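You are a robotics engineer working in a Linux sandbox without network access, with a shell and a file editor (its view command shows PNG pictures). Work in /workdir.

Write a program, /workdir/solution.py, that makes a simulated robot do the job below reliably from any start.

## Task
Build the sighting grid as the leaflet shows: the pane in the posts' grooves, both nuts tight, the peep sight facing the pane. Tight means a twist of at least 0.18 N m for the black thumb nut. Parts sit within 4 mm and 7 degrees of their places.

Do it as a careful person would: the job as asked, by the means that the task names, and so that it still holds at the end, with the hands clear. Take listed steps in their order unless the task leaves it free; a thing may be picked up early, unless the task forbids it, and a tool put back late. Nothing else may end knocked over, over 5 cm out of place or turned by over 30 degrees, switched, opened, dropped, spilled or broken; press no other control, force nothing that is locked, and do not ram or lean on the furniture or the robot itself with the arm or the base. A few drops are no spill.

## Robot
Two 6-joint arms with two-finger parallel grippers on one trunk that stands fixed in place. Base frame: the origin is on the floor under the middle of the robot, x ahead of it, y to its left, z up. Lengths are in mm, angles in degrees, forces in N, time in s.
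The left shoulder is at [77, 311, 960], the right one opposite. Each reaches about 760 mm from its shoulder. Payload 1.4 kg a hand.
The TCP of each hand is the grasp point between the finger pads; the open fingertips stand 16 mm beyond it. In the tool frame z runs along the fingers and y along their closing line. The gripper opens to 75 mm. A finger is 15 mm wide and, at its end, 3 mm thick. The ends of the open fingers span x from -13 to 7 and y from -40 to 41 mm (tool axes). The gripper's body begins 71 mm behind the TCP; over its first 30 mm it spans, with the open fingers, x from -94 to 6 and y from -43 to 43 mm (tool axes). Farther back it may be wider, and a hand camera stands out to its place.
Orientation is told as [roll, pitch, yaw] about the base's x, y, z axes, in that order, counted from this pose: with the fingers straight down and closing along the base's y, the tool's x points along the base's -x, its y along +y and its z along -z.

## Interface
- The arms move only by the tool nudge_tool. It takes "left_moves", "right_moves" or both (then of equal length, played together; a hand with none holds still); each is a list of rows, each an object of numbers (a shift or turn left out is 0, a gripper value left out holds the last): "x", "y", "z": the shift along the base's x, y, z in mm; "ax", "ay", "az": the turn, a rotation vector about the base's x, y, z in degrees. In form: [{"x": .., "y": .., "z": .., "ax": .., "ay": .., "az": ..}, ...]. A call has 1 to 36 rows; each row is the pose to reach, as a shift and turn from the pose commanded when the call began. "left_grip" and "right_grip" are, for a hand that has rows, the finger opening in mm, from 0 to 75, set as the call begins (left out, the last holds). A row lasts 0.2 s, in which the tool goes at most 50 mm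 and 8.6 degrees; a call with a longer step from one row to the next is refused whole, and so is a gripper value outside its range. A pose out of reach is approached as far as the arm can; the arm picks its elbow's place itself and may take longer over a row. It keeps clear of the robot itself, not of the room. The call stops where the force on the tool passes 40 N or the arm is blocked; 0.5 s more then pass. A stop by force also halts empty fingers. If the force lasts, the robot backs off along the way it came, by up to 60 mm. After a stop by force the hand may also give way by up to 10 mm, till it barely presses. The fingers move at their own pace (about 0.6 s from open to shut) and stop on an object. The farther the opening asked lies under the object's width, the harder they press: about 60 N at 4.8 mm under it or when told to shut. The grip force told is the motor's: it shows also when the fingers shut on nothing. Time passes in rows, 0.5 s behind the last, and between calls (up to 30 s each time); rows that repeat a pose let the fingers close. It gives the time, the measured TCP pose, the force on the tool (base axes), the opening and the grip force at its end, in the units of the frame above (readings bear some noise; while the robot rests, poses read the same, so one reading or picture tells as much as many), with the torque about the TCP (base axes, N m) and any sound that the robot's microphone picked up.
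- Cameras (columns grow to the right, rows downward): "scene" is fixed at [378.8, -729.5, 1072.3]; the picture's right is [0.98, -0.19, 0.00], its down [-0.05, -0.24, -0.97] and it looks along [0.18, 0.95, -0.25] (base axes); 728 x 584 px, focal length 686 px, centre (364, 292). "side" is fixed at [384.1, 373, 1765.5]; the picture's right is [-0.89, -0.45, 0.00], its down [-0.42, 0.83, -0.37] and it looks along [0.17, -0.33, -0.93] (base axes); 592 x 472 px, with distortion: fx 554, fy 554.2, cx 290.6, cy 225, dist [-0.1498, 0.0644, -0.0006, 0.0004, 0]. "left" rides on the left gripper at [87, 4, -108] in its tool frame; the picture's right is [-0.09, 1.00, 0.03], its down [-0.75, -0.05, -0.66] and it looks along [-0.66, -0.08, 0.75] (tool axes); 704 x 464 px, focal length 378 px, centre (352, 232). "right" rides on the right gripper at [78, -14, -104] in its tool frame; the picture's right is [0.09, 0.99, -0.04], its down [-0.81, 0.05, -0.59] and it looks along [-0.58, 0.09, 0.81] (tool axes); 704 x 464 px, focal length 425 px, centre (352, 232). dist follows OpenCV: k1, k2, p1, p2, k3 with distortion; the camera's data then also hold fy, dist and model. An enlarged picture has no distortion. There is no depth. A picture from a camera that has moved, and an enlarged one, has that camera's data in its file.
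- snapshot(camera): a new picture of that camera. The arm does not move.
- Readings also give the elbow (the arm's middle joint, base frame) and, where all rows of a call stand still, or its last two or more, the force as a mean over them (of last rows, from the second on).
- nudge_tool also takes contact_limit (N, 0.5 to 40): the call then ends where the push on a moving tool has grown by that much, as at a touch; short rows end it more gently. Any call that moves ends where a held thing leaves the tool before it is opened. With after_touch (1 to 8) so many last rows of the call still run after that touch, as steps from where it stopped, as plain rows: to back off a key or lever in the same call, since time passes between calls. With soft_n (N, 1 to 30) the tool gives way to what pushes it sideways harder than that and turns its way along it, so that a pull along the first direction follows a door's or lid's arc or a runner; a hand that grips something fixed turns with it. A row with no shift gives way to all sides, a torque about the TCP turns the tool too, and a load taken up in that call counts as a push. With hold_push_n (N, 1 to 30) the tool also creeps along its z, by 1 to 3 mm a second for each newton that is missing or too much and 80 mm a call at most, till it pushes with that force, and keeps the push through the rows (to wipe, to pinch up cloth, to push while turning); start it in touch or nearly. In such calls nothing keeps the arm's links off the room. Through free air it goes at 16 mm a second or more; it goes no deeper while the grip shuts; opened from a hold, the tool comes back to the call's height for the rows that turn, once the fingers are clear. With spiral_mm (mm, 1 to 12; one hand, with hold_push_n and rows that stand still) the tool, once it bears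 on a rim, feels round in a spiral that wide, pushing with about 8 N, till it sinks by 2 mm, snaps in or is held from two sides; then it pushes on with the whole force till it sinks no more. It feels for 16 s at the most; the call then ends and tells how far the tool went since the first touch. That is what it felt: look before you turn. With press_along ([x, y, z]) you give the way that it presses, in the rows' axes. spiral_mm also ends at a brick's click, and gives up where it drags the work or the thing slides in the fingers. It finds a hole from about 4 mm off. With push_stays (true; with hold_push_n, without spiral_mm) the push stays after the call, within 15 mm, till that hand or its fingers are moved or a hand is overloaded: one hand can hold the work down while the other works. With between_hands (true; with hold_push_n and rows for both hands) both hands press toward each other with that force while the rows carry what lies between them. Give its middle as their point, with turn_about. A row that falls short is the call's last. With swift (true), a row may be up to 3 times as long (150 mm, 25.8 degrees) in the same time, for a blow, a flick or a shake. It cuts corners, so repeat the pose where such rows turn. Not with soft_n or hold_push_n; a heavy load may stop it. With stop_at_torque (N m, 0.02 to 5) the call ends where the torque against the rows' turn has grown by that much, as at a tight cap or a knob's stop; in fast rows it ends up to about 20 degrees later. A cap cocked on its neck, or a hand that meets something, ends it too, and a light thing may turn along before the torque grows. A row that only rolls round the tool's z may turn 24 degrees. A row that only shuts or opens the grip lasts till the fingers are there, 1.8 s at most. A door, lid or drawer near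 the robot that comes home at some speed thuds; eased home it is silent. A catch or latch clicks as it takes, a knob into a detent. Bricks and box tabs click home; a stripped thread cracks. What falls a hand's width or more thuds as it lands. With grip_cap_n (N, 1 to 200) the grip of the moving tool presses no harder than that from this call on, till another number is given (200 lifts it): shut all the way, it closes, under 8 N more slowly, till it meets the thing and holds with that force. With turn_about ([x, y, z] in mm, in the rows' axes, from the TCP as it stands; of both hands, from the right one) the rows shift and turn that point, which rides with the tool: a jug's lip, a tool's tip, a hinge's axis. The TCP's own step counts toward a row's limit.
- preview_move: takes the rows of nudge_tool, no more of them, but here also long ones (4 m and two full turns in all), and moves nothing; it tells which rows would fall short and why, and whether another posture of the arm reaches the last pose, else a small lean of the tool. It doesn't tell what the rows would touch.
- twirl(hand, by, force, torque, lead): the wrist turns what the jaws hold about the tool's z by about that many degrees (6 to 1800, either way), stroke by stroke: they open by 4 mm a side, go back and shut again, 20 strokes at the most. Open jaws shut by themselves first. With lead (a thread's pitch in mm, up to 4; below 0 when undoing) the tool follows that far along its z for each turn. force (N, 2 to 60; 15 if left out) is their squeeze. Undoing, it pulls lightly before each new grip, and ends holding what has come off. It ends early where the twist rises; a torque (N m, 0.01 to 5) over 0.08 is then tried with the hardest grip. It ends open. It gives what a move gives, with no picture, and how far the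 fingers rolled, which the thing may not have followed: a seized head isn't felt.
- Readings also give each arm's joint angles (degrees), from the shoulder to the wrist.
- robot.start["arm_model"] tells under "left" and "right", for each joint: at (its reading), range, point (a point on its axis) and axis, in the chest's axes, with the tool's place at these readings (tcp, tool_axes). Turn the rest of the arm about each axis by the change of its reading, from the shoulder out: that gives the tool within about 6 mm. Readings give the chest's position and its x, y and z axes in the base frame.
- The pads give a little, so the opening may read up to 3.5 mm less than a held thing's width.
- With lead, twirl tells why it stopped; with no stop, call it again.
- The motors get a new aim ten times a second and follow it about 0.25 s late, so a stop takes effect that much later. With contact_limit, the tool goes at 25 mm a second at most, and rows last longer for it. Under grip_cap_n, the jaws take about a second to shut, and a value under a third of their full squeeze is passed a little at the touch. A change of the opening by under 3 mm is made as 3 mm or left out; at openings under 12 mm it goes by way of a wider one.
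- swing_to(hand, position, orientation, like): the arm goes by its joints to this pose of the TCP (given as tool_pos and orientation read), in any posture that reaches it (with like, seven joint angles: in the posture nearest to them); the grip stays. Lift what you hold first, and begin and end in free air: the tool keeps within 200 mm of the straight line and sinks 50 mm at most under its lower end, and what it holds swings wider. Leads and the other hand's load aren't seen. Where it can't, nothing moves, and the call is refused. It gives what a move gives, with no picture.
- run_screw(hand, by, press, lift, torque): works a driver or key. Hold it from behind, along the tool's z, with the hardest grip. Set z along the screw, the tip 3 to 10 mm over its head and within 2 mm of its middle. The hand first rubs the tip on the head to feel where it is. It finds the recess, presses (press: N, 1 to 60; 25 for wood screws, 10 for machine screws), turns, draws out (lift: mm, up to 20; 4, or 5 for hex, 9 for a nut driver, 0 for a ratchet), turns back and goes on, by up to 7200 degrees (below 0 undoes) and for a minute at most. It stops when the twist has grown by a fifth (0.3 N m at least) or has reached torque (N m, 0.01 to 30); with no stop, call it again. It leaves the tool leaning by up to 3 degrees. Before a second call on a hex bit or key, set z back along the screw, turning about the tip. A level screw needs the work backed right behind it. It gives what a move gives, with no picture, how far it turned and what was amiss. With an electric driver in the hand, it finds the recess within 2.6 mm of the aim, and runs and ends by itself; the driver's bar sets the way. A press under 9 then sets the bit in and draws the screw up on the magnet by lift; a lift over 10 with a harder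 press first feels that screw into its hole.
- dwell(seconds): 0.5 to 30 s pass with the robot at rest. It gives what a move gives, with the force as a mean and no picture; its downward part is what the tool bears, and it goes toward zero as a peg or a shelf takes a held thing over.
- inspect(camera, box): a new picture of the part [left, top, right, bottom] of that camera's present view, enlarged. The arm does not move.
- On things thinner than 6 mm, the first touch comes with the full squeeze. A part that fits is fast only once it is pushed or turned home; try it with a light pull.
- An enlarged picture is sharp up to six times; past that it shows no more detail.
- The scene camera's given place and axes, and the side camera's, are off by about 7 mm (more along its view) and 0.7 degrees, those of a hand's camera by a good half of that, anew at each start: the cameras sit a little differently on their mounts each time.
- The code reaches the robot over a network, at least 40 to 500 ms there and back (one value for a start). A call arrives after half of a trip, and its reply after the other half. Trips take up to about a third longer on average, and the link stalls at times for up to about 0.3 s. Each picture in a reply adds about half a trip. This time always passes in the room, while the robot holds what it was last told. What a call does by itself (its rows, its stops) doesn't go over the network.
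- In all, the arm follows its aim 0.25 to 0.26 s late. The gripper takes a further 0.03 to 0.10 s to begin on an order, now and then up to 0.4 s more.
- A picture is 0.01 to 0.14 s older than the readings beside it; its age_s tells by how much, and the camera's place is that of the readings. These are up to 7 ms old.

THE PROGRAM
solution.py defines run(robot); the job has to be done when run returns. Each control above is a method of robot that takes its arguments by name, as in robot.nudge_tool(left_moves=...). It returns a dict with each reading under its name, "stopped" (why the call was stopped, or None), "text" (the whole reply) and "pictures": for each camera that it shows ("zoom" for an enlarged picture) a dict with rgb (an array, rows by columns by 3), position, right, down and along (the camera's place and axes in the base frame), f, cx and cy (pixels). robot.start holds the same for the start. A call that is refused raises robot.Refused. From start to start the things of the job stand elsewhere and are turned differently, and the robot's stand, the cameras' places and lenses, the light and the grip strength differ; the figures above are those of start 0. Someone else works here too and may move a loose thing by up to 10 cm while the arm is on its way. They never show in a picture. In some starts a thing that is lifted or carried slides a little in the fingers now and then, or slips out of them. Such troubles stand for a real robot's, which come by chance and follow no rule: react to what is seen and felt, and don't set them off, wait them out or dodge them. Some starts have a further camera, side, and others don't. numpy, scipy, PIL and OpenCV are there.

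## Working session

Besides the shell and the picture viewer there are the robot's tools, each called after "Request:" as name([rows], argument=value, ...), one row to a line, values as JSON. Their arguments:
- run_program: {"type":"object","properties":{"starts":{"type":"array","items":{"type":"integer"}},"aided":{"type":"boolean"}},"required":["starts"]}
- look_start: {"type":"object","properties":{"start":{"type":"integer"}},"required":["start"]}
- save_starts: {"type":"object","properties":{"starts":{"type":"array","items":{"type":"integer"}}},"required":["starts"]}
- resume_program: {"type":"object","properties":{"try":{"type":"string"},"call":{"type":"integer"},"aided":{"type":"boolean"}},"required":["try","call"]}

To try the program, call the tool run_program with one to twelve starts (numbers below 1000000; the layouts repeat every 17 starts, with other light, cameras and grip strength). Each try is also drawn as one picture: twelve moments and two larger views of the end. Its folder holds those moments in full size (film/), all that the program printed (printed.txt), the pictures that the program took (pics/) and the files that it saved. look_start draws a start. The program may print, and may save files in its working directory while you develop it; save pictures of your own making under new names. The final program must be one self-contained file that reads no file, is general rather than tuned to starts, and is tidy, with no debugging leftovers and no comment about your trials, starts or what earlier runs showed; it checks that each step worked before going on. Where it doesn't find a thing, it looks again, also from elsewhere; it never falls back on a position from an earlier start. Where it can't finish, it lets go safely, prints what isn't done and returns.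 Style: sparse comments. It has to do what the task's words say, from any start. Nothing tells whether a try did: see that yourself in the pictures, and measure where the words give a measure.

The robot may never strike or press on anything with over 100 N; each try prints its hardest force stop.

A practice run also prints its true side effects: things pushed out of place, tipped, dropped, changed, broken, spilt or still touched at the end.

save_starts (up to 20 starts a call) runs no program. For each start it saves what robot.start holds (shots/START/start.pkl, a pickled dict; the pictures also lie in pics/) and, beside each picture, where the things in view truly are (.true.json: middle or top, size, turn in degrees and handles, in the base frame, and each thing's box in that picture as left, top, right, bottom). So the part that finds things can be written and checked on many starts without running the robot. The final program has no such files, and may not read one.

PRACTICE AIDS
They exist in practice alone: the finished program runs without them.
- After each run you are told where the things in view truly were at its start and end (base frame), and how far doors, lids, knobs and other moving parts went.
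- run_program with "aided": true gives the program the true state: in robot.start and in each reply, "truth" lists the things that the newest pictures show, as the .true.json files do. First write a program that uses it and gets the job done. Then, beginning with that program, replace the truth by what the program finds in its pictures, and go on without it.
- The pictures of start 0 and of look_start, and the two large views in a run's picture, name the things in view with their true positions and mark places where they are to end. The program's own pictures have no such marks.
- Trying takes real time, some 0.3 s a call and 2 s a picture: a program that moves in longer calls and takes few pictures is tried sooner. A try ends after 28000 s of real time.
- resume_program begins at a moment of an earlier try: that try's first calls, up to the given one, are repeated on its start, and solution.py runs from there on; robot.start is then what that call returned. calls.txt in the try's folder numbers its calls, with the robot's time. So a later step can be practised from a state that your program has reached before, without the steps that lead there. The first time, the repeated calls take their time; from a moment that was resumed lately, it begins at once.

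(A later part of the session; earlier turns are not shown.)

```bash
cd /workdir && cat src/10_geom.py src/15_kin.py src/20_shapes.py src/25_parts.py
```

```text
"""Builds the sighting grid: posts, pane, top rail, thumb nuts, sight stem and peep sight.

Lengths are in mm and angles in radians. Poses are 4 x 4 matrices in the base frame.
"""
import contextlib
import functools
import itertools

import cv2
import numpy as np
from scipy import ndimage
from scipy.linalg import block_diag
from scipy.spatial import ConvexHull
from scipy.spatial.distance import cdist
from scipy.spatial.transform import Rotation

DEG = np.pi / 180
UP = np.array([0.0, 0.0, 1.0])
FINGERS_DOWN = np.diag([-1.0, 1.0, -1.0])


def rot(axis, angle):
    """Rotation matrices about a coordinate axis, for one angle or an array of them."""
    angle = np.asarray(angle, float)
    i, j = (axis + 1) % 3, (axis + 2) % 3
    R = np.zeros(angle.shape + (3, 3))
    R[..., axis, axis] = 1
    R[..., i, i] = R[..., j, j] = np.cos(angle)
    R[..., j, i] = np.sin(angle)
    R[..., i, j] = -np.sin(angle)
    return R


def pose(p=(0, 0, 0), R=np.eye(3)):
    p, R = np.asarray(p, float), np.asarray(R, float)
    T = np.zeros(np.broadcast_shapes(p.shape[:-1], R.shape[:-2]) + (4, 4))
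    T[..., :3, :3], T[..., :3, 3], T[..., 3, 3] = R, p, 1
    return T


def upright(x, y, z, yaw=0.0):
    return pose(np.stack(np.broadcast_arrays(x, y, z), -1), rot(2, yaw))


def inv(T):
    Rt = np.swapaxes(T[..., :3, :3], -1, -2)
    return pose(-(Rt @ T[..., :3, 3:])[..., 0], Rt)


def apply(T, points):
    return points @ np.swapaxes(T[..., :3, :3], -1, -2) + T[..., None, :3, 3]


def at(T, point):
    return T[..., :3, :3] @ np.asarray(point, float) + T[..., :3, 3]


def exp_rot(v):
    return cv2.Rodrigues(np.asarray(v, float))[0]


def log_rot(R):
    return Rotation.from_matrix(R).as_rotvec()


def moved(T, step):
    """T shifted by step[:3] and turned about its own origin by step[3:], in the outer frame."""
    return pose(T[:3, 3] + step[:3], exp_rot(step[3:]) @ T[:3, :3])


def step_between(A, B):
    return np.r_[B[:3, 3] - A[:3, 3], log_rot(B[:3, :3] @ A[:3, :3].T)]


def lever(d):
    """Turns a step about one point into the same step about a point that lies d farther."""
    A = np.eye(6)
    A[:3, 3:] = [[0, d[2], -d[1]], [-d[2], 0, d[0]], [d[1], -d[0], 0]]
    return A


def axes_of(T):
    return np.kron(np.eye(2), T[:3, :3])


def spread(mm, degrees):
    return np.r_[np.ones(3) * mm, np.ones(3) * degrees * DEG]


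def shifted(T, shift):
    return pose(T[..., :3, 3] + shift, T[..., :3, :3])


def yaw_of(T):
    return np.arctan2(T[..., 1, 0], T[..., 0, 0])


def tilt_of(T):
    return np.arccos(np.clip(T[..., 2, 2], -1, 1))


def wrap(angle, period=2 * np.pi):
    return (angle + period / 2) % period - period / 2


def norm(v):
    return np.linalg.norm(v, axis=-1)


def unit(v):
    return v / np.maximum(norm(v), 1e-9)[..., None]
class Chain:
    """Kinematics of one arm, with both arms' joints counted in the right arm's sense."""

    def __init__(self, start, side):
        model = start["arm_model"][side]
        joints = [0, 1, 3, 4, 5, 6]
        mirror = 1 if side == "right" else -1
        self.sense = np.array([mirror, 1, 1, 1, mirror, mirror])
        self.zero = np.array([0, 0, 0, 0, 90, 0])
        point, axis = np.array(model["point"])[joints], np.array(model["axis"])[joints]
        ends = self.from_readings(np.array(model["range"]).T)
        self.low, self.high = ends.min(0), ends.max(0)
        wrist = point[4] + axis[4] * ((point[5] - point[4]) @ axis[4])
        upper, fore = point[2] - point[1], point[3] - point[2]
        self.root = np.round(np.r_[point[0, :2], point[1, 2]] + start["chest position"])
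        self.offset = norm(point[1, :2] - point[0, :2])
        self.upper, self.fore, self.link = norm(upper), norm(fore), norm(wrist - point[3])
        self.bend = self.from_readings(model["at"])[2] - np.arccos(unit(upper) @ unit(fore))
        self.tool = np.array(model["tool_axes"]) @ (model["tcp"] - wrist)

    def from_readings(self, angles):
        return (np.asarray(angles, float)[..., [0, 1, 3, 4, 5, 6]] - self.zero) * self.sense * DEG

    def frames(self, q):
        """The frames of the six links and of the tool, stacked along the third last axis."""
        q = np.asarray(q, float)
        steps = [pose(self.root, rot(2, q[..., 0])),
                 pose((self.offset, 0, 0), rot(1, q[..., 1])),
                 pose((0, 0, self.upper), rot(1, q[..., 2] - self.bend)),
                 pose((0, 0, self.fore), rot(1, q[..., 3] + self.bend)),
                 pose((0, 0, self.link), rot(0, q[..., 4])),
                 pose((0, 0, 0), rot(2, q[..., 5])),
                 pose(self.tool)]
        return np.stack(list(itertools.accumulate(steps, np.matmul)), axis=-3)

    def forward(self, q):
        return self.frames(q)[..., 6, :, :]

    def jacobian(self, q):
        F = self.frames(q)
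        axes = F[range(6), :3, [2, 1, 1, 1, 0, 2]]
        return np.c_[np.cross(axes, F[6, :3, 3] - F[:6, :3, 3]), axes].T

    def inverse(self, T):
        """Joint angles for tool poses, and the angle they leave to the nearest limit."""
        R = T[..., :3, :3]
        wrist = T[..., :3, 3] - R @ self.tool - self.root
        turn = np.arctan2(wrist[..., 1], wrist[..., 0])
        L = rot(2, -turn) @ R
        pitch = np.arctan2(L[..., 0, 2], L[..., 2, 2]) % (2 * np.pi)
        lean = -np.arcsin(np.clip(L[..., 1, 2], -1, 1))
        roll = np.arctan2(L[..., 1, 0], L[..., 1, 1])
        out = norm(wrist[..., :2]) - self.offset - self.link * np.sin(pitch)
        up = wrist[..., 2] - self.link * np.cos(pitch)
        cos = (out ** 2 + up ** 2 - self.upper ** 2 - self.fore ** 2) / (2 * self.upper * self.fore)
        elbow = np.arccos(np.clip(cos, -1, 1))
        shoulder = np.arctan2(out, up) - np.arctan2(self.fore * np.sin(elbow), self.upper + self.fore * np.cos(elbow))
        q = np.stack([turn, shoulder, elbow + self.bend, pitch - shoulder - elbow - self.bend, lean, roll], -1)
        room = np.minimum(q - self.low, self.high - q).min(-1)
        return q, np.minimum(room, np.where(cos < 1, elbow, 1 - cos) - 12 * DEG)
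def square(w, d=None, x=0.0, y=0.0):
    return np.array([[1, -1], [1, 1], [-1, 1], [-1, -1]]) * [w / 2, (d or w) / 2] + [x, y]


def circle(diameter, x=0.0, y=0.0, sides=24):
    a = np.arange(sides) * 2 * np.pi / sides
    return np.c_[np.cos(a), np.sin(a)] * diameter / 2 * (1 + (np.pi / sides) ** 2 / 3) + [x, y]


class Solid:
    """The convex hull of some corners."""

    def __init__(self, corners):
        self.corners = np.asarray(corners, float)
        self.planes = np.unique(ConvexHull(self.corners).equations.round(6), axis=0)

    def blocks(self, eye, points, margin):
        """Whether it lies between the eye and each point."""
        normal, offset = self.planes[:, :3], self.planes[:, 3] - margin
        a, b = normal @ eye + offset, points @ normal.T + offset
        t = a / np.where(np.abs(a - b) < 1e-9, 1e-9, a - b)
        enter = np.where((a > 0) & (b <= 0), t, 0).max(1)
        leave = np.where((a <= 0) & (b > 0), t, 1).min(1)
        return (enter < leave) & ~((a > 0) & (b > 0)).any(1)


class Shape:
    """A part as solids, and as points along the edges that a camera can see."""

    SPACING = 0.8

    def __init__(self, colour, period=2 * np.pi):
        self.colour, self.period = colour, period
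        self.solids, self.boxes, self.rests, self.marks, self.berths = [], [], [], [], []
        self.edges = np.zeros((0, 17))

    def add(self, outline, low, high, T=np.eye(4), plain=False):
        """A prism. A plain one shows only its contour."""
        rings = [apply(T, np.c_[outline, np.full(len(outline), z)]) for z in (low, high)]
        corners = np.vstack(rings)
        self.boxes.append((corners.min(0), corners.max(0)))
        self.solids.append(Solid(corners))
        sides = unit(np.cross(np.roll(rings[0], -1, 0) - rings[0], rings[1] - rings[0]))
        for i in range(len(outline)):
            j = (i + 1) % len(outline)
            self.line(rings[0][i], rings[0][j], sides[i], -T[:3, 2], plain)
            self.line(rings[1][i], rings[1][j], sides[i], T[:3, 2], plain)
            if np.cross(sides[i], sides[j]) @ T[:3, 2] > 0:
                self.line(rings[0][j], rings[1][j], sides[i], sides[j], plain or len(outline) > 12)
        return self

    def hole(self, outline, z):
        """The rim of a dark opening in a top face."""
        ring = np.c_[outline, np.full(len(outline), z)]
        for a, b in zip(ring, np.roll(ring, -1, 0)):
            self.line(a, b, UP, UP, False, unit(np.cross(UP, b - a)))
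        return self

    def mark(self, point, normal, aside):
        """A dark spot on a face, which is lighter to both sides of it. It tells which way round the part is."""
        self.marks.append(np.array([point, normal, aside], float))
        return self

    def resting(self, period, about_x=0, about_y=0):
        """A way to lie on the table, which looks the same again after a turn by period."""
        R = rot(0, about_x * DEG) @ rot(1, about_y * DEG)
        self.rests.append((pose((*-(R @ self.middle)[:2], -(self.corners @ R[2]).min()), R), period))
        return self

    def line(self, a, b, face1, face2, plain, dark=(0, 0, 0)):
        n = max(1, round(norm(b - a) / self.SPACING))
        points = a + (b - a) * ((np.arange(n) + 0.5) / n)[:, None]
        rest = np.r_[unit(b - a), face1, face2, dark, plain, norm(b - a) / n]
        self.edges = np.vstack([self.edges, np.c_[points, np.tile(rest, (n, 1))]])

    def corners(self):
        return np.vstack([s.corners for s in self.solids])

    def middle(self):
        return (self.corners.min(0) + self.corners.max(0)) / 2

    def radius(self):
        return norm(self.corners - self.middle).max()

    def sketch(self):
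        """A few points that span the part."""
        points = self.edges[:, :3]
        return points[np.unique(np.round(points / 12), axis=0, return_index=True)[1]]

    def core(self):
        """A few points well inside the part."""
        points = np.random.default_rng(0).uniform(self.corners.min(0), self.corners.max(0), (2000, 3))
        depth = np.max([-(points @ s.planes[:, :3].T + s.planes[:, 3]).max(1) for s in self.solids], 0)
        points, chosen = points[depth > max(1, 0.15 * depth.max())], [0]
        while len(chosen) < 32:
            chosen.append(cdist(points, points[chosen]).min(1).argmax())
        return points[chosen] + 0.08 * (self.middle - points[chosen])
BASE_TOP = 22.0
POST_X, POST_Y, STEM_Y = 74.0, 48.0, -52.0
TENON, POST_TOP, STUD_TOP = 16.0, 126.0, 155.0
PANE_HEIGHT, RAIL_HEIGHT, NUT_HEIGHT = 108.0, 15.0, 16.0
STEM_TOP, PIN_TOP = 42.0, 53.0
ON_EDGE = pose(R=rot(0, np.pi / 2))
GROOVED = np.array([[12, -12], [12, -2.2], [6.2, -2.2], [6.2, 2.2], [12, 2.2], [12, 12], [-12, 12], [-12, -12]])

BASE = (Shape("wood").add(square(200, 150), 0, BASE_TOP)
        .hole(square(17.2, x=POST_X, y=POST_Y), BASE_TOP)
        .hole(square(17.2, x=-POST_X, y=POST_Y), BASE_TOP)
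        .hole(square(12.9, y=STEM_Y), BASE_TOP))
POST = (Shape("wood").add(GROOVED, TENON, POST_TOP)
        .add(square(16), 0.6, TENON, plain=True)
        .add(circle(5.8), POST_TOP, STUD_TOP - 0.5, plain=True))
PANE = (Shape("black", np.pi)
        .add(square(10, 3, x=62), 0, PANE_HEIGHT, plain=True).add(square(10, 3, x=-62), 0, PANE_HEIGHT, plain=True)
        .add(square(134, 3), 0, 7, plain=True).add(square(134, 3), PANE_HEIGHT - 7, PANE_HEIGHT, plain=True)
        .add(square(120, 1), 4, PANE_HEIGHT - 4, plain=True))
RAIL = (Shape("wood", np.pi).add(square(176, 24), 0, RAIL_HEIGHT)
        .hole(circle(7.6, POST_X), RAIL_HEIGHT).hole(circle(7.6, -POST_X), RAIL_HEIGHT))
NUT = (Shape("black", 0).add(circle(25.7), 5.8, NUT_HEIGHT - 0.8).add(circle(15.8), 0, 5.8, plain=True)
       .hole(circle(6.8), NUT_HEIGHT))
STEM = (Shape("wood", np.pi / 2).add(square(18), TENON, STEM_TOP)
        .add(square(12), 0.6, TENON, plain=True)
        .add(square(8), STEM_TOP, PIN_TOP - 0.5, plain=True))
PEEP = Shape("brass", np.pi).add(square(18), 0, 16.8).add(circle(28.2, y=30), -2, 2, ON_EDGE)
HOLDER = Shape("white", np.pi).add(square(56, 176), 0, 21)
STAND = Shape("white", np.pi).add(square(60, 156), 0, 24)
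TRUNK = (Shape("black").add(square(245, 880, x=42.5), 795, 880).add(square(110, 100, x=-5), 880, 1700)
         .add(square(110, 100, 65, 300), 880, 1000).add(square(110, 100, 65, -300), 880, 1000))

for spot in ((POST_X, POST_Y), (-POST_X, POST_Y), (0, STEM_Y)):
    BASE.mark((*spot, BASE_TOP), UP, (16, 0, 0))
for level in range(40, 125, 12):
    POST.mark((12, 0, level), (1, 0, 0), (0, 7, 0))

HOLDER.berths = [(POST, pose((0, y, 5))) for y in (-62, 0, 62)]
STAND.berths = [(PANE, upright(0, 0, 4, np.pi / 2))]

BASE.resting(np.pi)
HOLDER.resting(np.pi)
STAND.resting(np.pi)
POST.resting(2 * np.pi, about_y=90)
RAIL.resting(np.pi).resting(np.pi, 90)
NUT.resting(0).resting(0, 180).resting(2 * np.pi, 90)
STEM.resting(np.pi / 2).resting(2 * np.pi, 90)
PEEP.resting(np.pi).resting(2 * np.pi, 97).resting(2 * np.pi, about_y=80.5)

FINGER_BACK = np.array([[7, 2.3, 15], [7, 4.5, 4], [7, 6.1, -8], [7, 12.7, -25], [7, 21.6, -46], [7, 24.7, -60]])
FINGER_SLOPE = np.array([[7, 0, 16], [-4.6, 0, 16], [-10.3, 0, 10], [-18.7, 0, 0], [-26.9, 0, -13], [-43.8, 0, -38]])


def finger_shape(side):
    """A finger, with its pad in the plane y = 0."""
    shape, mirror = Shape("black"), np.array([1.0, side, 1.0])
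    x, y, _ = np.eye(3)
    for line, faces in ((FINGER_BACK * mirror, (x, x)), (FINGER_SLOPE * mirror, (y, -y))):
        for a, b in zip(line, line[1:]):
            shape.line(a, b, *faces, False)
    root = [[7, 0, -62], [-66, 0, -62], [-66, 12, -62]]
    shape.solids.append(Solid(np.vstack([FINGER_BACK, FINGER_SLOPE, root]) * mirror))
    return shape


FINGERS = {side: finger_shape(side) for side in (1, -1)}
PALM = Shape("black").add(square(106, 90, x=-44), -90, -59)
```

```bash
cd /workdir && cat src/30_vision.py src/40_belief.py
```

```text
class Picture:
    """A picture without distortion, with the camera's pose as the robot tells it."""

    BINS = 8

    def __init__(self, camera, data, stances=()):
        self.camera, self.stances = camera, stances
        self.f, self.centre = data["f"], np.array([data["cx"], data["cy"]]) - 0.5
        self.rgb = np.ascontiguousarray(data["rgb"])
        self.bend = data.get("dist", (0, 0))[:2]
        if "dist" in data:
            given, wanted = (np.array([[self.f, 0, self.centre[0]], [0, fy, self.centre[1]], [0, 0, 1]])
                             for fy in (data["fy"], self.f))
            self.rgb = cv2.undistort(self.rgb, given, np.asarray(data["dist"], float), None, wanted)
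        self.size = np.array(self.rgb.shape[1::-1])
        u, _, v = np.linalg.svd(np.c_[data["right"], data["down"], data["along"]])
        self.told = pose(data["position"], u @ v)

    def project(self, points):
        """Pixels of points that are given in the camera's frame."""
        return self.centre + self.f * points[..., :2] / np.maximum(points[..., 2:], 1.0)

    def through_lens(self, point):
        """The pixel of a point in the picture as the camera takes it."""
        r2 = (point[:2] @ point[:2]) / point[2] ** 2
        return self.centre + (self.project(point) - self.centre) * (1 + self.bend[0] * r2 + self.bend[1] * r2 ** 2)

    def holds(self, pixels, margin=0):
        return ((pixels >= margin) & (pixels <= self.size - 1 - margin)).all(-1)

    def smooth(self):
        return cv2.GaussianBlur(np.float32(255 * (np.arange(256) / 255) ** 0.75)[self.rgb], (0, 0), 0.8)

    def rays(self, step):
        """Directions in the camera's frame for every step-th pixel."""
        pixels = np.stack(np.meshgrid(*(np.arange(0, n, step) for n in self.size)), -1) + (step - 1) / 2
        return np.dstack([(pixels - self.centre) / self.f, np.ones(pixels.shape[:2])])

    def edge_distance(self):
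        """For each direction of an edge's normal, the distance to the nearest such edge."""
        soft = cv2.GaussianBlur(self.smooth, (0, 0), 0.7)
        dx, dy = (cv2.Sobel(soft, cv2.CV_32F, i, 1 - i) for i in (1, 0))
        xx, yy, xy = (np.einsum("ijk,ijk->ij", a, b) for a, b in ((dx, dx), (dy, dy), (dx, dy)))
        angle, strength = np.arctan2(2 * xy, xx - yy) / 2, np.sqrt(xx + yy)
        edges = cv2.Canny(np.int16(strength * np.cos(angle)), np.int16(strength * np.sin(angle)), 45, 70, L2gradient=True) > 0
        sector = np.where(edges, np.floor(angle / np.pi * self.BINS) % self.BINS, -1).astype(np.int8)
        return np.stack([cv2.distanceTransform(np.uint8((sector != k) & (sector != (k - 1) % self.BINS)), cv2.DIST_L2, 3)
                         for k in range(self.BINS)])

    def edge_score(self, pixels, normals, reach):
        """Near 1 for pixels that lie on an edge of their direction, 0 beyond reach of one."""
        sector = np.round(np.arctan2(normals[..., 1], normals[..., 0]) / np.pi * self.BINS).astype(int) % self.BINS
        u, v = np.moveaxis(np.clip(pixels + 0.5, 0, self.size - 1).astype(int), -1, 0)
        return np.where(self.holds(pixels), np.maximum(1 - self.edge_distance[sector, v, u] / reach, 0), 0.2)


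def behind_balls(eye, points, balls):
    rays, centres = points - eye, balls[:, :3] - eye
    along = unit(rays) @ centres.T
    reach = np.clip(along, 0, norm(rays)[:, None])
    return ((centres ** 2).sum(1) - 2 * reach * along + reach ** 2 < balls[:, 3] ** 2).any(1)


def hidden(eye, points, solids, balls):
    """Whether any of the solids (shape, pose, margin) or balls lies between the eye and each point."""
    covered, rays = behind_balls(eye, points, balls), unit(points - eye)
    for shape, T, margin in solids:
        middle = at(T, shape.middle) - eye
        near = np.flatnonzero(~covered & (middle @ middle - (rays @ middle) ** 2 < (shape.radius + 2 * abs(margin)) ** 2))
        if len(near):
            local_eye, local = at(inv(T), eye), apply(inv(T), points[near])
            covered[near] = np.any([solid.blocks(local_eye, local, margin) for solid in shape.solids], 0)
    return covered


class Outline:
    """The edges of one part where a picture should show them."""

    def __init__(self, picture, eye, shape, T, solids, balls, gap=5.0):
        self.picture = picture
        e = shape.edges
        M = inv(eye) @ T
        points = apply(M, e[:, :3])
        to_eye = unit(inv(M)[:3, 3] - e[:, :3])
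        face1, face2 = (to_eye * e[:, 6:9]).sum(1), (to_eye * e[:, 9:12]).sum(1)
        contour = face1 * face2 <= 0
        pixels = picture.project(points)
        length = norm(picture.project(points + 0.1 * e[:, 3:6] @ M[:3, :3].T) - pixels) * 10 * e[:, 16]
        keep = contour | ((np.minimum(face1, face2) > 0.12) & (e[:, 15] == 0))
        keep &= (points[:, 2] > 20) & picture.holds(pixels, 4)
        gap = np.clip(length[keep].sum() / 60, 2.0, max(gap, length[keep].sum() / 400))
        keep &= np.arange(len(e)) * 0.618034 % 1 < length / gap
        index = np.flatnonzero(keep)
        index = index[~hidden(eye[:3, 3], apply(T, e[index, :3]), solids, balls)]
        self.points, self.tangents = e[index, :3], e[index, 3:6]
        self.dark = e[index, 12:15]
        self.place(eye, T)

    def __len__(self):
        return len(self.points)

    def place(self, eye, T):
        """Sets the pixels, their normals, and how they move with a step of the part."""
        lever = self.points @ T[:3, :3].T
        points = (lever + T[:3, 3] - eye[:3, 3]) @ eye[:3, :3]
        self.pixels = self.picture.project(points)
        depth = np.maximum(points[:, 2:], 1.0)
        slide = (eye[:3, :2].T - (points[:, :2] / depth)[:, :, None] * eye[:3, 2]) * (self.picture.f / depth)[:, :, None]
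        self.scale = self.picture.f / depth[:, 0]
        self.flow = np.concatenate([slide, np.cross(lever[:, None], slide)], 2)
        along = unit(np.einsum("nij,nj->ni", slide, self.tangents @ T[:3, :3].T))
        self.normals = np.c_[-along[:, 1], along[:, 0]]
        self.rows = np.einsum("ni,nij->nj", self.normals, self.flow)
        self.polarity = np.sign((self.rows[:, :3] * (self.dark @ T[:3, :3].T)).sum(1))

    def search(self, reach):
        """Finds the steps in colour along each normal."""
        self.offsets = np.arange(-reach - 2, reach + 3, dtype=float)
        across = self.pixels[:, None] + self.offsets[:, None] * self.normals[:, None]
        along = np.c_[self.normals[:, 1], -self.normals[:, 0]][:, None]
        profile = np.mean([cv2.remap(self.picture.smooth, np.float32(across + k * along), None, cv2.INTER_LINEAR,
                                     borderMode=cv2.BORDER_REPLICATE) for k in (-1.5, 0, 1.5)], 0)
        slope = (profile[:, 2:] - profile[:, :-2]) / 2
        size = norm(slope)
        before, here, after = size[:, :-2], size[:, 1:-1], size[:, 2:]
        peak = (here >= before) & (here > after) & (slope[:, 1:-1].sum(2) * self.polarity[:, None] <= 0)
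        self.strength = peak * np.clip((here - 2) / 7, 0, 1) * np.sqrt(here / (here.max(1, keepdims=True) + 1e-6))
        self.offsets = self.offsets[2:-2] + peak * (before - after) / np.minimum(2 * (before + after - 2 * here), -1e-6)
        self.origin = self.pixels

    def match(self, width):
        """For each point, the way to the likeliest step and how well that fits."""
        way = self.offsets - ((self.pixels - self.origin) * self.normals).sum(1)[:, None]
        weight = self.strength / (1 + (way / width) ** 2) ** 2
        best = np.arange(len(way)), weight.argmax(1)
        return way[best], weight[best]

    def evidence(self, width):
        """The normal equations for a step of the part, and the share found of its worst direction of edges."""
        way, weight = self.match(width * max(1.0, 0.3 * self.scale.mean()))
        found, sought = (self.normals.T @ (self.normals * w[:, None]) + 2 * w.mean() * np.eye(2)
                         for w in (weight, np.ones(len(self))))
        self.quality = np.linalg.eigvals(np.linalg.solve(sought, found)).real.min()
        weight = weight * min(0.5, 30 / len(self)) / (0.4 ** 2 + (0.15 * self.scale) ** 2)
        return self.rows.T @ (self.rows * weight[:, None]), self.rows.T @ (weight * way), self.quality


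def best_shift(outlines, flows, rng):
    """The mix of the modes in flows (each one standard deviation) that lays the outlines best on edges."""
    across = np.vstack([np.einsum("ni,nij->nj", o.normals, flow) for o, flow in zip(outlines, flows)])
    power, modes = np.linalg.eigh(across.T @ across / len(across))
    size, modes = np.sqrt(np.maximum(power[:-9:-1], 1e-9)), modes[:, :-9:-1]
    if size[0] < 0.8:
        return np.zeros(len(modes))
    telling = ((across @ modes) ** 2 / (size ** 2 + 0.5)).sum(1) + 0.2
    picks = np.split(rng.random(len(across)) < 170 * telling / telling.sum(), np.cumsum([len(o) for o in outlines])[:-1])
    flows = [np.float32(flow[pick] @ modes).reshape(-1, len(size)).T for flow, pick in zip(flows, picks)]
    reach = np.clip(size[0] / 1.8, 3, 14)
    tries = rng.normal(size=(int(np.clip(40 * np.prod(1 + 2 * size / reach), 300, 6000)), len(size))) * 1.3
    tries[0] = 0
    while True:
        score = np.hstack([o.picture.edge_score(np.float32(o.pixels[pick]) + (np.float32(tries) @ flow).reshape(len(tries), -1, 2),
                                                o.normals[pick], reach)
                           for o, flow, pick in zip(outlines, flows, picks)]).mean(1)
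        best = tries[np.argsort(0.004 * (tries ** 2).sum(1) - score)[:16]]
        if reach <= 2.0:
            return modes @ best[0]
        tries = np.vstack([best, np.repeat(best, 30, 0) + rng.normal(size=(480, len(size))) * np.minimum(0.25 * reach / size, 0.6)])
        reach *= 0.8
class Belief:
    """A Kalman filter for corrections to everything that is only roughly known."""

    def __init__(self):
        self.P, self.members = np.zeros((0, 0)), []

    def enrol(self, member, deviation):
        self.members.append(member)
        self.P = block_diag(self.P, np.diag(np.square(deviation)))
        return slice(len(self.P) - len(deviation), len(self.P))

    def correct(self, step):
        for member in self.members:
            member.correct(step[member.span])

    def state(self):
        return [member.local.copy() for member in self.members], self.P.copy()

    def restore(self, state):
        for member, local in zip(self.members, state[0]):
            member.local = local.copy()
        self.P = state[1].copy()

    def replace(self, span, slopes):
        """The members of span become this linear function of the state."""
        self.P[span] = slopes @ self.P
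        self.P[:, span] = self.P @ slopes.T

    def given(self, information):
        P = np.linalg.solve(np.eye(len(self.P)) + self.P @ information, self.P)
        return (P + P.T) / 2

    def measure(self, slopes, miss, deviation):
        """Learns that the linear function slopes of the state is miss."""
        J = slopes / deviation[:, None]
        self.P = self.given(J.T @ J)
        self.correct(self.P @ J.T @ (miss / deviation))

    def root(self):
        values, vectors = np.linalg.eigh(self.P)
        return vectors * np.sqrt(np.maximum(values, 0))


class Frame:
    """An uncertain pose within a parent frame. Its corrections go along its own axes."""

    def __init__(self, belief, parent, local, deviation):
        self.belief, self.parent, self.local = belief, parent, local
        self.span = belief.enrol(self, deviation)

    @property
    def T(self):
        return self.parent.T @ self.local if self.parent else self.local

    @property
    def place(self):
        return self.T[:3, 3]

    def correct(self, step):
        self.local = self.local @ pose(step[:3], exp_rot(step[3:]))

    def slopes(self, point):
        """How the state moves the frame, as a step about a point."""
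        T = self.T
        J = self.parent.slopes(point) if self.parent else np.zeros((6, len(self.belief.P)))
        J[:, self.span] += lever(point - T[:3, 3]) @ axes_of(T)
        return J

    def slopes_from(self, other):
        return self.slopes(self.place) - other.slopes(self.place)

    def doubt(self, other, point):
        """Standard deviations of the pose as seen from another frame, about a point."""
        J = self.slopes(point) - other.slopes(point)
        return np.sqrt(np.abs(((J @ self.belief.P) * J).sum(1)))

    def confine(self, other, T, deviation, about=None):
        """Learns that it lies near a pose that goes with another frame, along the axes of about."""
        about = T if about is None else about
        M = axes_of(about).T @ lever(about[:3, 3] - self.place)
        self.belief.measure(M @ self.slopes_from(other), M @ step_between(self.T, T), deviation)

    def attach(self, parent):
        T = self.T
        self.belief.replace(self.span, axes_of(T).T @ self.slopes_from(parent))
        self.parent, self.local = parent, inv(parent.T) @ T

    def relabel(self, turn):
        """Turns the frame about its origin by a known amount."""
        self.belief.replace(self.span, axes_of(turn).T @ np.eye(len(self.belief.P))[self.span])
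        self.local = self.local @ turn

    def loosen(self, deviation, about=None):
        """Allows for an unseen move, along the axes of the pose about and about its origin."""
        T = self.T
        about = T if about is None else about
        M = axes_of(T).T @ lever(T[:3, 3] - about[:3, 3]) @ axes_of(about) * deviation
        self.belief.P[self.span, self.span] += M @ M.T

    def assume(self, parent, T, deviation, about=None):
        """Forgets what was known and starts from a guess."""
        self.belief.replace(self.span, np.zeros((6, len(self.belief.P))))
        self.parent, self.local = parent, inv(parent.T) @ T
        self.loosen(deviation, about)


class Thing(Frame):
    def __init__(self, name, shape, parent, local=np.eye(4), deviation=np.zeros(6)):
        super().__init__(parent.belief, parent, local, deviation)
        self.name, self.shape, self.seat = name, shape, None

    @property
    def middle(self):
        return at(self.T, self.shape.middle)


class Joints:
    """The true angles of an arm's joints: the readings plus offset, gain, sag, play and a rest that wanders."""

    MASSES = [(1, 1.5, (0, 0, 132)), (2, 1.0, (0, 0, 125)), (3, 0.47, (-50, 0, 60)), (4, 0.37, (0, 0, 0)),
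              (5, 0.7, (0, 0, 80))]
    USUAL = np.array([0, 30, 85, 40, 0, 0]) * DEG
    PLAY_LAG = np.array([0.15, 1.0, 0.7, 0.7, 0.5, 0.6]) * DEG
    WANDER = np.array([0.06, 0.08, 0.08, 0.15, 0.15, 0.15]) * DEG

    def __init__(self, belief, chain):
        self.belief, self.chain = belief, chain
        self.shoulder = Frame(belief, None, pose(chain.root), spread((8, 8, 3), 0.4))
        self.local = DEG * np.array([[0] * 6, [0] * 6, [0, 0.1, 0.05, 0.4, 0.1, 0],
                                     [-0.19, -0.07, -0.03, -0.04, -0.11, -0.09], [0] * 6])
        deviation = DEG * np.array([[1, 1, 1, 2.2, 1.3, 1.3], [0.4] * 6, [0, 0.06, 0.08, 0.25, 0.25, 0],
                                    [0.03] * 6, self.WANDER / DEG])
        self.span = belief.enrol(self, deviation.ravel())
        self.read = self.seen_at = self.USUAL
        self.present = self.causes(self.read, np.zeros(6))

    def weight(self, q):
        """Roughly the torque of gravity on each joint, in N m."""
        F = self.chain.frames(q)
        axes, torque = F[range(6), :3, [2, 1, 1, 1, 0, 2]], np.zeros(6)
        for link, mass, centre in self.MASSES:
            arm = at(F[link], centre) - F[:link + 1, :3, 3]
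            torque[:link + 1] += 0.00981 * mass * (arm[:, 0] * axes[:link + 1, 1] - arm[:, 1] * axes[:link + 1, 0])
        return torque

    def causes(self, q, lag):
        return np.array([np.ones(6), q - self.USUAL, self.weight(q), np.tanh(lag / self.PLAY_LAG), np.ones(6)])

    def to_reading(self, q):
        return q - (self.local * self.causes(q - self.local[0], np.zeros(6))).sum(0)

    @property
    def q(self):
        return self.read + (self.local * self.present).sum(0)

    @property
    def mount(self):
        return self.shoulder.T @ pose(-self.chain.root)

    @property
    def T(self):
        return self.mount @ self.chain.forward(self.q)

    def jacobian(self, point):
        return lever(point - self.T[:3, 3]) @ axes_of(self.mount) @ self.chain.jacobian(self.q)

    def slopes(self, point):
        J = self.shoulder.slopes(point)
        J[:, self.span] += np.tile(self.jacobian(point), len(self.local)) * self.present.ravel()
        return J

    def correct(self, step):
        self.local = self.local + step.reshape(self.local.shape)

    def wander(self):
        """Lets the unexplained rest fade by how far the arm has gone since it was last seen."""
        way, self.seen_at = norm(self.read - self.seen_at), self.read
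        if way > 0:
            keep, rest = 0.92 * np.exp(-way / 0.6), slice(self.span.stop - 6, self.span.stop)
            self.local[-1] *= keep
            self.belief.replace(rest, keep * np.eye(len(self.belief.P))[rest])
            self.belief.P[rest, rest] += np.diag((1 - keep ** 2) * self.WANDER ** 2)
```

```bash
cd /workdir && cat src/50_arm.py src/60_world.py
```

```text
class Setback(Exception):
    """A step that did not work."""


class Stopped(Setback):
    """A move that the robot ended early."""


def balls(a, b, count, radius):
    return np.c_[np.linspace(a, b, count), np.full(count, radius)]


class Arm:
    """Moves one soft arm along paths of true joint angles, against the friction of its joints."""

    STIFFNESS = np.array([80.0, 80.0, 80.0, 10.0, 10.0, 10.0])
    PULSE_GAIN = np.array([1.1, 1.2, 0.9, 0.6, 0.7, 0.75])
    PRELOAD = np.array([0.36, 0, 0, 0, 0, 0]) * DEG
    SUBSETS = np.array(list(itertools.product((0.0, 1.0), repeat=6))[1:])
    LINKS = {1: balls((0, 0, 0), (0, 0, 264), 7, 52),
             2: balls((-25, 0, 40), (0, 0, 252), 7, 52),
             3: np.vstack([balls((-30, 0, 15), (-68, 0, 74), 3, 44), [0, 0, 74, 40]])}

    def __init__(self, robot, side, belief):
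        self.robot, self.side = robot, side
        self.chain = Chain(robot.start, side)
        self.joints = Joints(belief, self.chain)
        self.tool = Thing("palm", PALM, self.joints, deviation=spread(1.5, 0.5))
        told = self.told_pose(robot.start)
        self.view = Picture(side, robot.start["pictures"][side])
        self.camera = Frame(belief, self.tool, inv(told) @ self.view.told, spread((2.3, 2.3, 4.8), 0.27))
        self.fingers = {s: Thing("finger", shape, self.tool) for s, shape in FINGERS.items()}
        self.command = self.chain.inverse(told)[0]
        self.bias, self.drag = np.zeros(6), np.zeros(6)
        self.load, self.grip, self.adrift = None, 75.0, False
        self.read(robot.start)

    def told_pose(self, reply):
        turn = Rotation.from_euler("xyz", reply[self.side + "_orientation"], degrees=True)
        return pose(reply[self.side + "_tool_pos"], turn.as_matrix() @ FINGERS_DOWN)

    def read(self, reply):
        q = self.chain.from_readings(reply[self.side + "_joint angles"])
        noise = spread(0.105, 0.058)
        J = self.chain.jacobian(q) / noise[:, None]
        error = step_between(self.chain.forward(q), self.told_pose(reply)) / noise
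        q = q + np.linalg.solve(J.T @ J + np.eye(6) / noise[3] ** 2, J.T @ error)
        self.reply = reply
        self.stance = q, self.joints.causes(q, self.command - q), reply[self.side + "_opening"]

    @property
    def stance(self):
        return self.joints.read, self.joints.present, self.opening

    @stance.setter
    def stance(self, stance):
        self.joints.read, self.joints.present, self.opening = stance
        for side, finger in self.fingers.items():
            finger.local = pose((0, side * self.opening / 2, 0))

    @property
    def q(self):
        return self.joints.q

    @property
    def T(self):
        return self.tool.T

    def forward(self, q):
        return self.joints.mount @ self.chain.forward(q) @ self.tool.local

    def inverse(self, T):
        return self.chain.inverse(inv(self.joints.mount) @ T @ inv(self.tool.local))

    def hand(self, opening):
        """Balls (x, y, z, radius) that fill the hand, in the tool's frame."""
        camera, half = self.camera.local[:3, 3], opening / 2
        finger = np.vstack([balls((5.5, 1.5, 14.5), (-3.5, 1.5, 14.5), 3, 1.5),
                            balls((5, 2.3, 8), (4.5, 3, -8), 4, 2.3),
                            balls((-8, 2, 9), (-42, 2, -38), 8, 2.0),
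                            balls((1, 6, -20), (0, 17, -50), 4, 6.0),
                            balls((-50, 7, -50), (-88, 7, -60), 4, 7.0)]) + [0, half, 0, 0]
        width = max(28, half + 12)
        return np.vstack([finger, finger * [1, -1, 1, 1],
                          *(balls((x, -width, -75), (x, width, -75), 5, 19) for x in (-84, -57, -30, -4)),
                          balls((-44, 0, -100), (-44, 0, -170), 4, 35), [-82, 0, -102, 20],
                          balls((0, 0, -125), camera - (10, 0, 15), 6, 9), np.r_[camera - (-3, 0, 4), 17]])

    def body(self, q, opening):
        """Centres and radii of the balls of the links and then of the hand."""
        F = self.joints.mount @ self.chain.frames(q)
        parts = [(F[..., link, :, :], b) for link, b in self.LINKS.items()]
        parts.append((F[..., 6, :, :] @ self.tool.local, self.hand(opening)))
        return np.concatenate([apply(T, b[:, :3]) for T, b in parts], -2), np.concatenate([b[:, 3] for _, b in parts])

    def rows_needed(self, path, mm, degrees):
        F = self.chain.forward(path)
        turn = norm(log_rot(F[1:, :3, :3] @ np.swapaxes(F[:-1, :3, :3], 1, 2)))
        return np.maximum.reduce([norm(np.diff(F[:, :3, 3], axis=0)) / mm, turn / (degrees * DEG),
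                                  np.abs(np.diff(path, axis=0)).max(1) / (1.5 * degrees * DEG)])

    def play(self, commands, **options):
        """Sends commands for the motors, one to a row."""
        path = np.clip(np.vstack([self.command, commands]), self.chain.low + DEG, self.chain.high - DEG)
        path[0] = self.command
        counts = np.maximum(np.ceil(self.rows_needed(path, 47, 24 if "swift" in options else 8.4)), 1).astype(int)
        path = np.vstack([np.linspace(a, b, n + 1)[1:] for a, b, n in zip(path, path[1:], counts)])
        for first in range(0, len(path), 36):
            part, origin = path[first:first + 36], self.chain.forward(self.command)
            rows = [dict(zip(("x", "y", "z", "ax", "ay", "az"), (step_between(origin, T) / spread(1, 1)).tolist()))
                    for T in self.chain.forward(part)]
            reply = self.robot.nudge_tool(**{self.side + "_moves": rows}, **options)
            self.command = part[-1]
            self.read(reply)
            if reply["stopped"] or "out of reach" in reply["text"] or self.adrift:
                trace("ANCHOR", reply["stopped"], [line for line in reply["text"].split("\n") if "reach" in line])
                self.anchor()
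            if reply["stopped"]:
                raise Stopped(f"the {self.side} arm was {reply['stopped']}")

    def anchor(self):
        """Commands the present pose outright, so that the command is known again."""
        reply = self.reply
        self.command, self.adrift = self.chain.inverse(self.told_pose(reply))[0], False
        try:
            reply = self.robot.swing_to(hand=self.side, position=reply[self.side + "_tool_pos"],
                                        orientation=reply[self.side + "_orientation"],
                                        like=reply[self.side + "_joint angles"])
        except self.robot.Refused:
            self.adrift = True
        self.read(reply)

    def band(self, q):
        """The middle and half the width of the band of commands that leave the joints at rest at q."""
        weight = self.joints.weight(q)
        middle = self.joints.to_reading(q) - DEG * weight * [0, 0.032, 0.02, 0.11, 0, 0]
        return middle, DEG * ([0.56, 0.25, 0.55, 0.82, 0.72, 0.7] + np.abs(weight) * [0, 0.135, 0.075, 0, 0, 0]) + self.drag

    def glide(self, path, speed=28.0, turn=6.5, wait=0, settle=2, **options):
        """Follows a path at speed mm and turn degrees a row, leading each joint by what it would trail."""
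        path = np.vstack([self.q, path])
        path = np.vstack([np.linspace(a, b, 2 + int(norm(b - a) / 0.1))[:-1] for a, b in zip(path, path[1:])] + [path[-1]])
        way = np.r_[0, np.cumsum(self.rows_needed(path, speed, min(turn, speed / 2.5)) + 1e-9)]
        count = int(way[-1] + 2.5)
        pace = np.minimum(np.minimum(2 * np.arange(count) + 2, count - np.arange(count)), 4)
        marks = np.r_[0, np.cumsum(pace)] * way[-1] / pace.sum()
        path = np.stack([np.interp(marks, way, column) for column in path.T], 1)
        commands, lead = [self.command] * wait, np.zeros(6)
        for q, step in zip(path[1:], np.diff(path, axis=0)):
            middle, half = self.band(q)
            lead = np.clip(lead + step / (0.1 * DEG), -1, 1)
            commands.append(middle + lead * half + step * [0.1, 0.1, 0.1, 0.5, 0.5, 0.5])
        self.play(commands + [middle + lead * half] * settle + [middle + self.PRELOAD], **options)
        self.bias *= 0.3

    def line(self, A, B):
        """Joint angles along the straight way between two tool poses."""
        step = step_between(A, B)
        count = 2 + int(norm(step / spread(8, 4)))
        return self.inverse(np.array([moved(A, step * s) for s in np.linspace(0, 1, count)]))

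    def slide(self, T, speed=12.0, **options):
        path, room = self.line(self.T, T)
        if room[-1] < -8 * DEG:
            raise Setback(f"the {self.side} arm doesn't reach far enough")
        self.glide(path[1:], speed, **options)

    def pulse(self, step, free=True):
        """Knocks the joints on by a small step, and learns from how far they went if nothing touches."""
        before, way = self.q, np.sign(step)
        middle, half = self.band(before)
        peak = middle + self.bias + way * half + step / self.PULSE_GAIN
        rest = middle + self.PRELOAD + 0.6 * step
        self.play([np.where(way, self.command + (peak - self.command) / 0.6, rest), rest])
        gone = (self.q - before) * way
        miss = np.abs(way) * ((np.abs(step) - gone) / self.PULSE_GAIN + 0.08 * DEG * (gone < 0.05 * DEG))
        miss = np.clip(miss, -0.5 * DEG, (0.4 if free else 0.15) * DEG)
        self.bias = 0.88 * self.bias + 0.35 * way * miss
        self.drag = np.clip(self.drag + 0.1 * free * miss, -0.3 * DEG, 0.6 * DEG)

    def error(self, goal, tip):
        """The step that the tool lacks to a goal, about a point of the tool."""
        return step_between(self.T @ pose(tip), goal @ pose(tip))

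    def best_step(self, goal, tip, weights):
        """The step, of as few joints as will do, that is likely to leave the least error."""
        error = weights @ self.error(goal, tip)
        J = weights @ self.joints.jacobian(at(self.T, tip))
        effect = (J ** 2).sum(0)
        used = J * self.SUBSETS[:, None]
        steps = np.linalg.solve(np.swapaxes(used, 1, 2) @ used + np.diag(0.001 * effect), (error @ used)[..., None])[..., 0]
        scatter = (0.03 * steps) ** 2 + self.SUBSETS * (DEG * np.array([0.03, 0.04, 0.05, 0.02, 0.02, 0.02])) ** 2
        return steps[np.argmin(((steps @ J.T - error) ** 2).sum(1) + scatter @ effect)]

    def inch(self, goal, tip=(0, 0, 0), weights=np.diag(1 / spread(1.3, 1.8)), pulses=12, free=True):
        """Pulses until the weighted error at the tip is under 1."""
        for _ in range(pulses):
            if norm(weights @ self.error(goal, tip)) < 1:
                return True
            step = self.best_step(goal, tip, weights)
            if np.abs(step).max() > 0.8 * DEG:
                self.glide([self.q + step], 12)
            else:
                self.pulse(0.85 * step, free)
        return norm(weights @ self.error(goal, tip)) < 1

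    def gripping(self, opening, force=200):
        """The options that set the fingers as a move begins."""
        self.grip = float(opening)
        return {"grip_cap_n": force, self.side + "_grip": self.grip}

    def jaws(self, opening, force=200):
        self.play([self.command] * 2, **self.gripping(opening, force))

    def push(self, wrench, point):
        """Bears on what the tool touches with a force (N) and torque (N m) about a point."""
        J = self.joints.jacobian(point) / spread(1000, 1 / DEG)[:, None]
        middle, half = self.band(self.q)
        way = np.linalg.solve(J, wrench)
        lead = np.clip(8 * way / np.abs(way).max(), -0.9, 0.9)
        self.play([middle + lead * half + wrench @ J / self.STIFFNESS] * 2)

    def relax(self):
        self.play([self.band(self.q)[0] + self.PRELOAD])
class World:
    """What the robot knows of its cameras, its arms and the things on the table."""

    def __init__(self, robot):
        self.robot, self.rng, self.belief = robot, np.random.default_rng(0), Belief()
        self.table = Frame(self.belief, None, pose((0, 0, 740)), spread((10, 10, 15), (0, 0, 1)))
        self.arms = [Arm(robot, side, self.belief) for side in ("left", "right")]
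        self.views = {name: Picture(name, robot.start["pictures"][name])
                      for name in ("scene", "side") if name in robot.start["pictures"]}
        self.fixed = list(self.views)
        self.cameras = {name: Frame(self.belief, None, view.told, spread((4.2, 4.2, 8.5), 0.48))
                        for name, view in self.views.items()}
        for arm in self.arms:
            self.views[arm.side], self.cameras[arm.side] = arm.view, arm.camera
        self.things = []
        self.clutter = None

    def other(self, arm):
        return self.arms[arm is self.arms[0]]

    def put(self, thing, T, deviation, parent=None):
        """Takes a thing to be near a pose."""
        thing.assume(parent or self.table, T, deviation, pose(at(T, thing.shape.middle * (1, 1, 0))))
        if thing not in self.things:
            self.things.append(thing)

    def forget(self, thing):
        self.things = [other for other in self.things if other is not thing]

    @property
    def stances(self):
        return [arm.stance for arm in self.arms]

    @contextlib.contextmanager
    def recalled(self, picture):
        """The frame of a picture's camera, with the arms as they stood for it."""
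        now = self.stances
        for arm, stance in zip(self.arms, picture.stances):
            arm.stance = stance
        try:
            yield self.cameras[picture.camera]
        finally:
            for arm, stance in zip(self.arms, now):
                arm.stance = stance

    def eye(self, picture):
        with self.recalled(picture) as camera:
            return camera.T

    def snapshot(self, camera):
        return Picture(camera, self.robot.snapshot(camera=camera)["pictures"][camera], self.stances)

    def zoom(self, camera, point, width):
        """An enlarged picture of about width mm round a point, or None where that is out of view."""
        view, local = self.views[camera], at(inv(self.cameras[camera].T), point)
        if local[2] < 30 or not view.holds(view.project(local), -0.2 * width * view.f / local[2]):
            return None
        size = view.size * max(width * view.f / local[2] / view.size[1], 1 / 6)
        if size[0] > 0.85 * view.size[0]:
            return self.snapshot(camera)
        corner = np.clip(view.through_lens(local) - size / 2, 0, view.size - size)
        box = [int(v) for v in (*corner, *(corner + size))]
        return Picture(camera, self.robot.inspect(camera=camera, box=box)["pictures"]["zoom"], self.stances)

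    def locate(self, camera):
        """Takes a wide picture and finds the camera's pose from the things in it."""
        picture = self.snapshot(camera)
        self.fit([picture], *(thing for thing in self.things if all(thing is not arm.load for arm in self.arms)))
        return picture

    def blockers(self, camera):
        """The solids and the balls of the robot that may hide something from a camera."""
        solids, round_ones = [(TRUNK, np.eye(4), -4.0)], []
        for arm in self.arms:
            T = arm.T
            solids += [(PALM, T, 2.0)] + [(f.shape, T @ f.local, 0.8) for f in arm.fingers.values()]
            centres, radii = arm.body(arm.q, arm.opening)
            round_ones.append(np.c_[centres, radii][radii > (30 if arm.side == camera else 8)])
        return solids, np.vstack(round_ones)

    def outlines(self, pictures, things):
        found = []
        for picture in pictures:
            with self.recalled(picture) as camera:
                solids, round_ones = self.blockers(picture.camera)
                solids += [(thing.shape, thing.T, -0.15) for thing in self.things]
                for thing in things:
                    in_front = (solids, round_ones) if thing in self.things else ([], round_ones[:0])
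                    outline = Outline(picture, camera.T, thing.shape, thing.T, *in_front)
                    outline.thing, outline.slopes = thing, thing.slopes_from(camera)
                    found.append(outline)
        return [outline for outline in found if len(outline) >= 10]

    def fit(self, pictures, *things, least=0.25):
        """Lays things on their edges in pictures and learns from that. Tells how well they fit, or 0."""
        for arm in self.arms:
            arm.joints.wander()
        outlines = self.outlines(pictures, things)
        if not outlines:
            return 0.0
        before, root = self.belief.state(), self.belief.root()
        total = root @ best_shift(outlines, [o.flow @ (o.slopes @ root) for o in outlines], self.rng)
        self.belief.correct(total)
        outlines = self.outlines(pictures, things)
        for o in outlines:
            o.search(7)
        for width in (3.0, 2.0, 1.5, 1.2, 1.0, 1.0):
            information, pull, fits = np.zeros_like(root), np.zeros(len(root)), []
            eyes = {picture: self.eye(picture) for picture in pictures}
            for o in outlines:
                o.place(eyes[o.picture], o.thing.T)
                H, g, quality = o.evidence(width)
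                if quality > least or width > 1.2:
                    information, pull = information + o.slopes.T @ H @ o.slopes, pull + o.slopes.T @ g
                    fits.append(quality)
            P = self.belief.given(information)
            step = P @ (pull + information @ total) - total
            self.belief.correct(step)
            total += step
        if not fits:
            self.belief.restore(before)
            return 0.0
        self.belief.P = P
        return max(fits)

    def agreement(self, pictures, thing):
        """The share of a thing's edges that the pictures show where they are believed to be."""
        outlines = self.outlines(pictures, [thing])
        for o in outlines:
            o.search(5)
        return sum(len(o) * o.evidence(1.2)[2] for o in outlines) / (sum(len(o) for o in outlines) + 15)

    def darkness(self, pictures, shape, T):
        """How clearly the pictures show the marks of a part with this pose."""
        total = 0.0
        for picture in pictures:
            M = inv(self.eye(picture)) @ T
            for point, normal, aside in shape.marks:
                points = apply(M, point + np.outer((-1, 1, -0.15, 0, 0.15), aside))
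                pixels = picture.project(points).round().astype(int)
                if unit(points[3]) @ M[:3, :3] @ normal < -0.2 and picture.holds(pixels).all():
                    light = np.log(picture.smooth[pixels[:, 1], pixels[:, 0]].mean(1) + 10)
                    total += np.clip(light[:2].min() - light[2:].min() - 0.06, -0.06, 0.4)
        return total

    def turn_right(self, pictures, thing, ways):
        """Of so many turns that give the same outline, takes the one that its marks show."""
        turns = upright(0, 0, 0, np.arange(ways) * 2 * np.pi / ways)
        scores = [self.darkness(pictures, thing.shape, thing.T @ turn) for turn in turns]
        trace("marks", thing.name, np.array(scores))
        thing.relabel(turns[np.argmax(scores)])
        return max(scores)

    def choose(self, pictures, thing, poses, deviation, least, enough=1, parent=None):
        """Tries a thing at each pose and leaves it at the best, or forgets it if none agrees well enough."""
        before, best = self.belief.state(), (least, None)
        for T in poses:
            self.put(thing, T, deviation, parent)
            self.fit(pictures, thing)
            score = self.agreement(pictures, thing)
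            trace("guess", thing.name, thing.middle.round(), int(tilt_of(T) / DEG), int(yaw_of(thing.T) / DEG), round(score, 2))
            if score > best[0]:
                best = score, self.belief.state()
            self.belief.restore(before)
            if score > enough:
                break
        if best[1]:
            self.belief.restore(best[1])
        else:
            self.forget(thing)
        return thing in self.things
```

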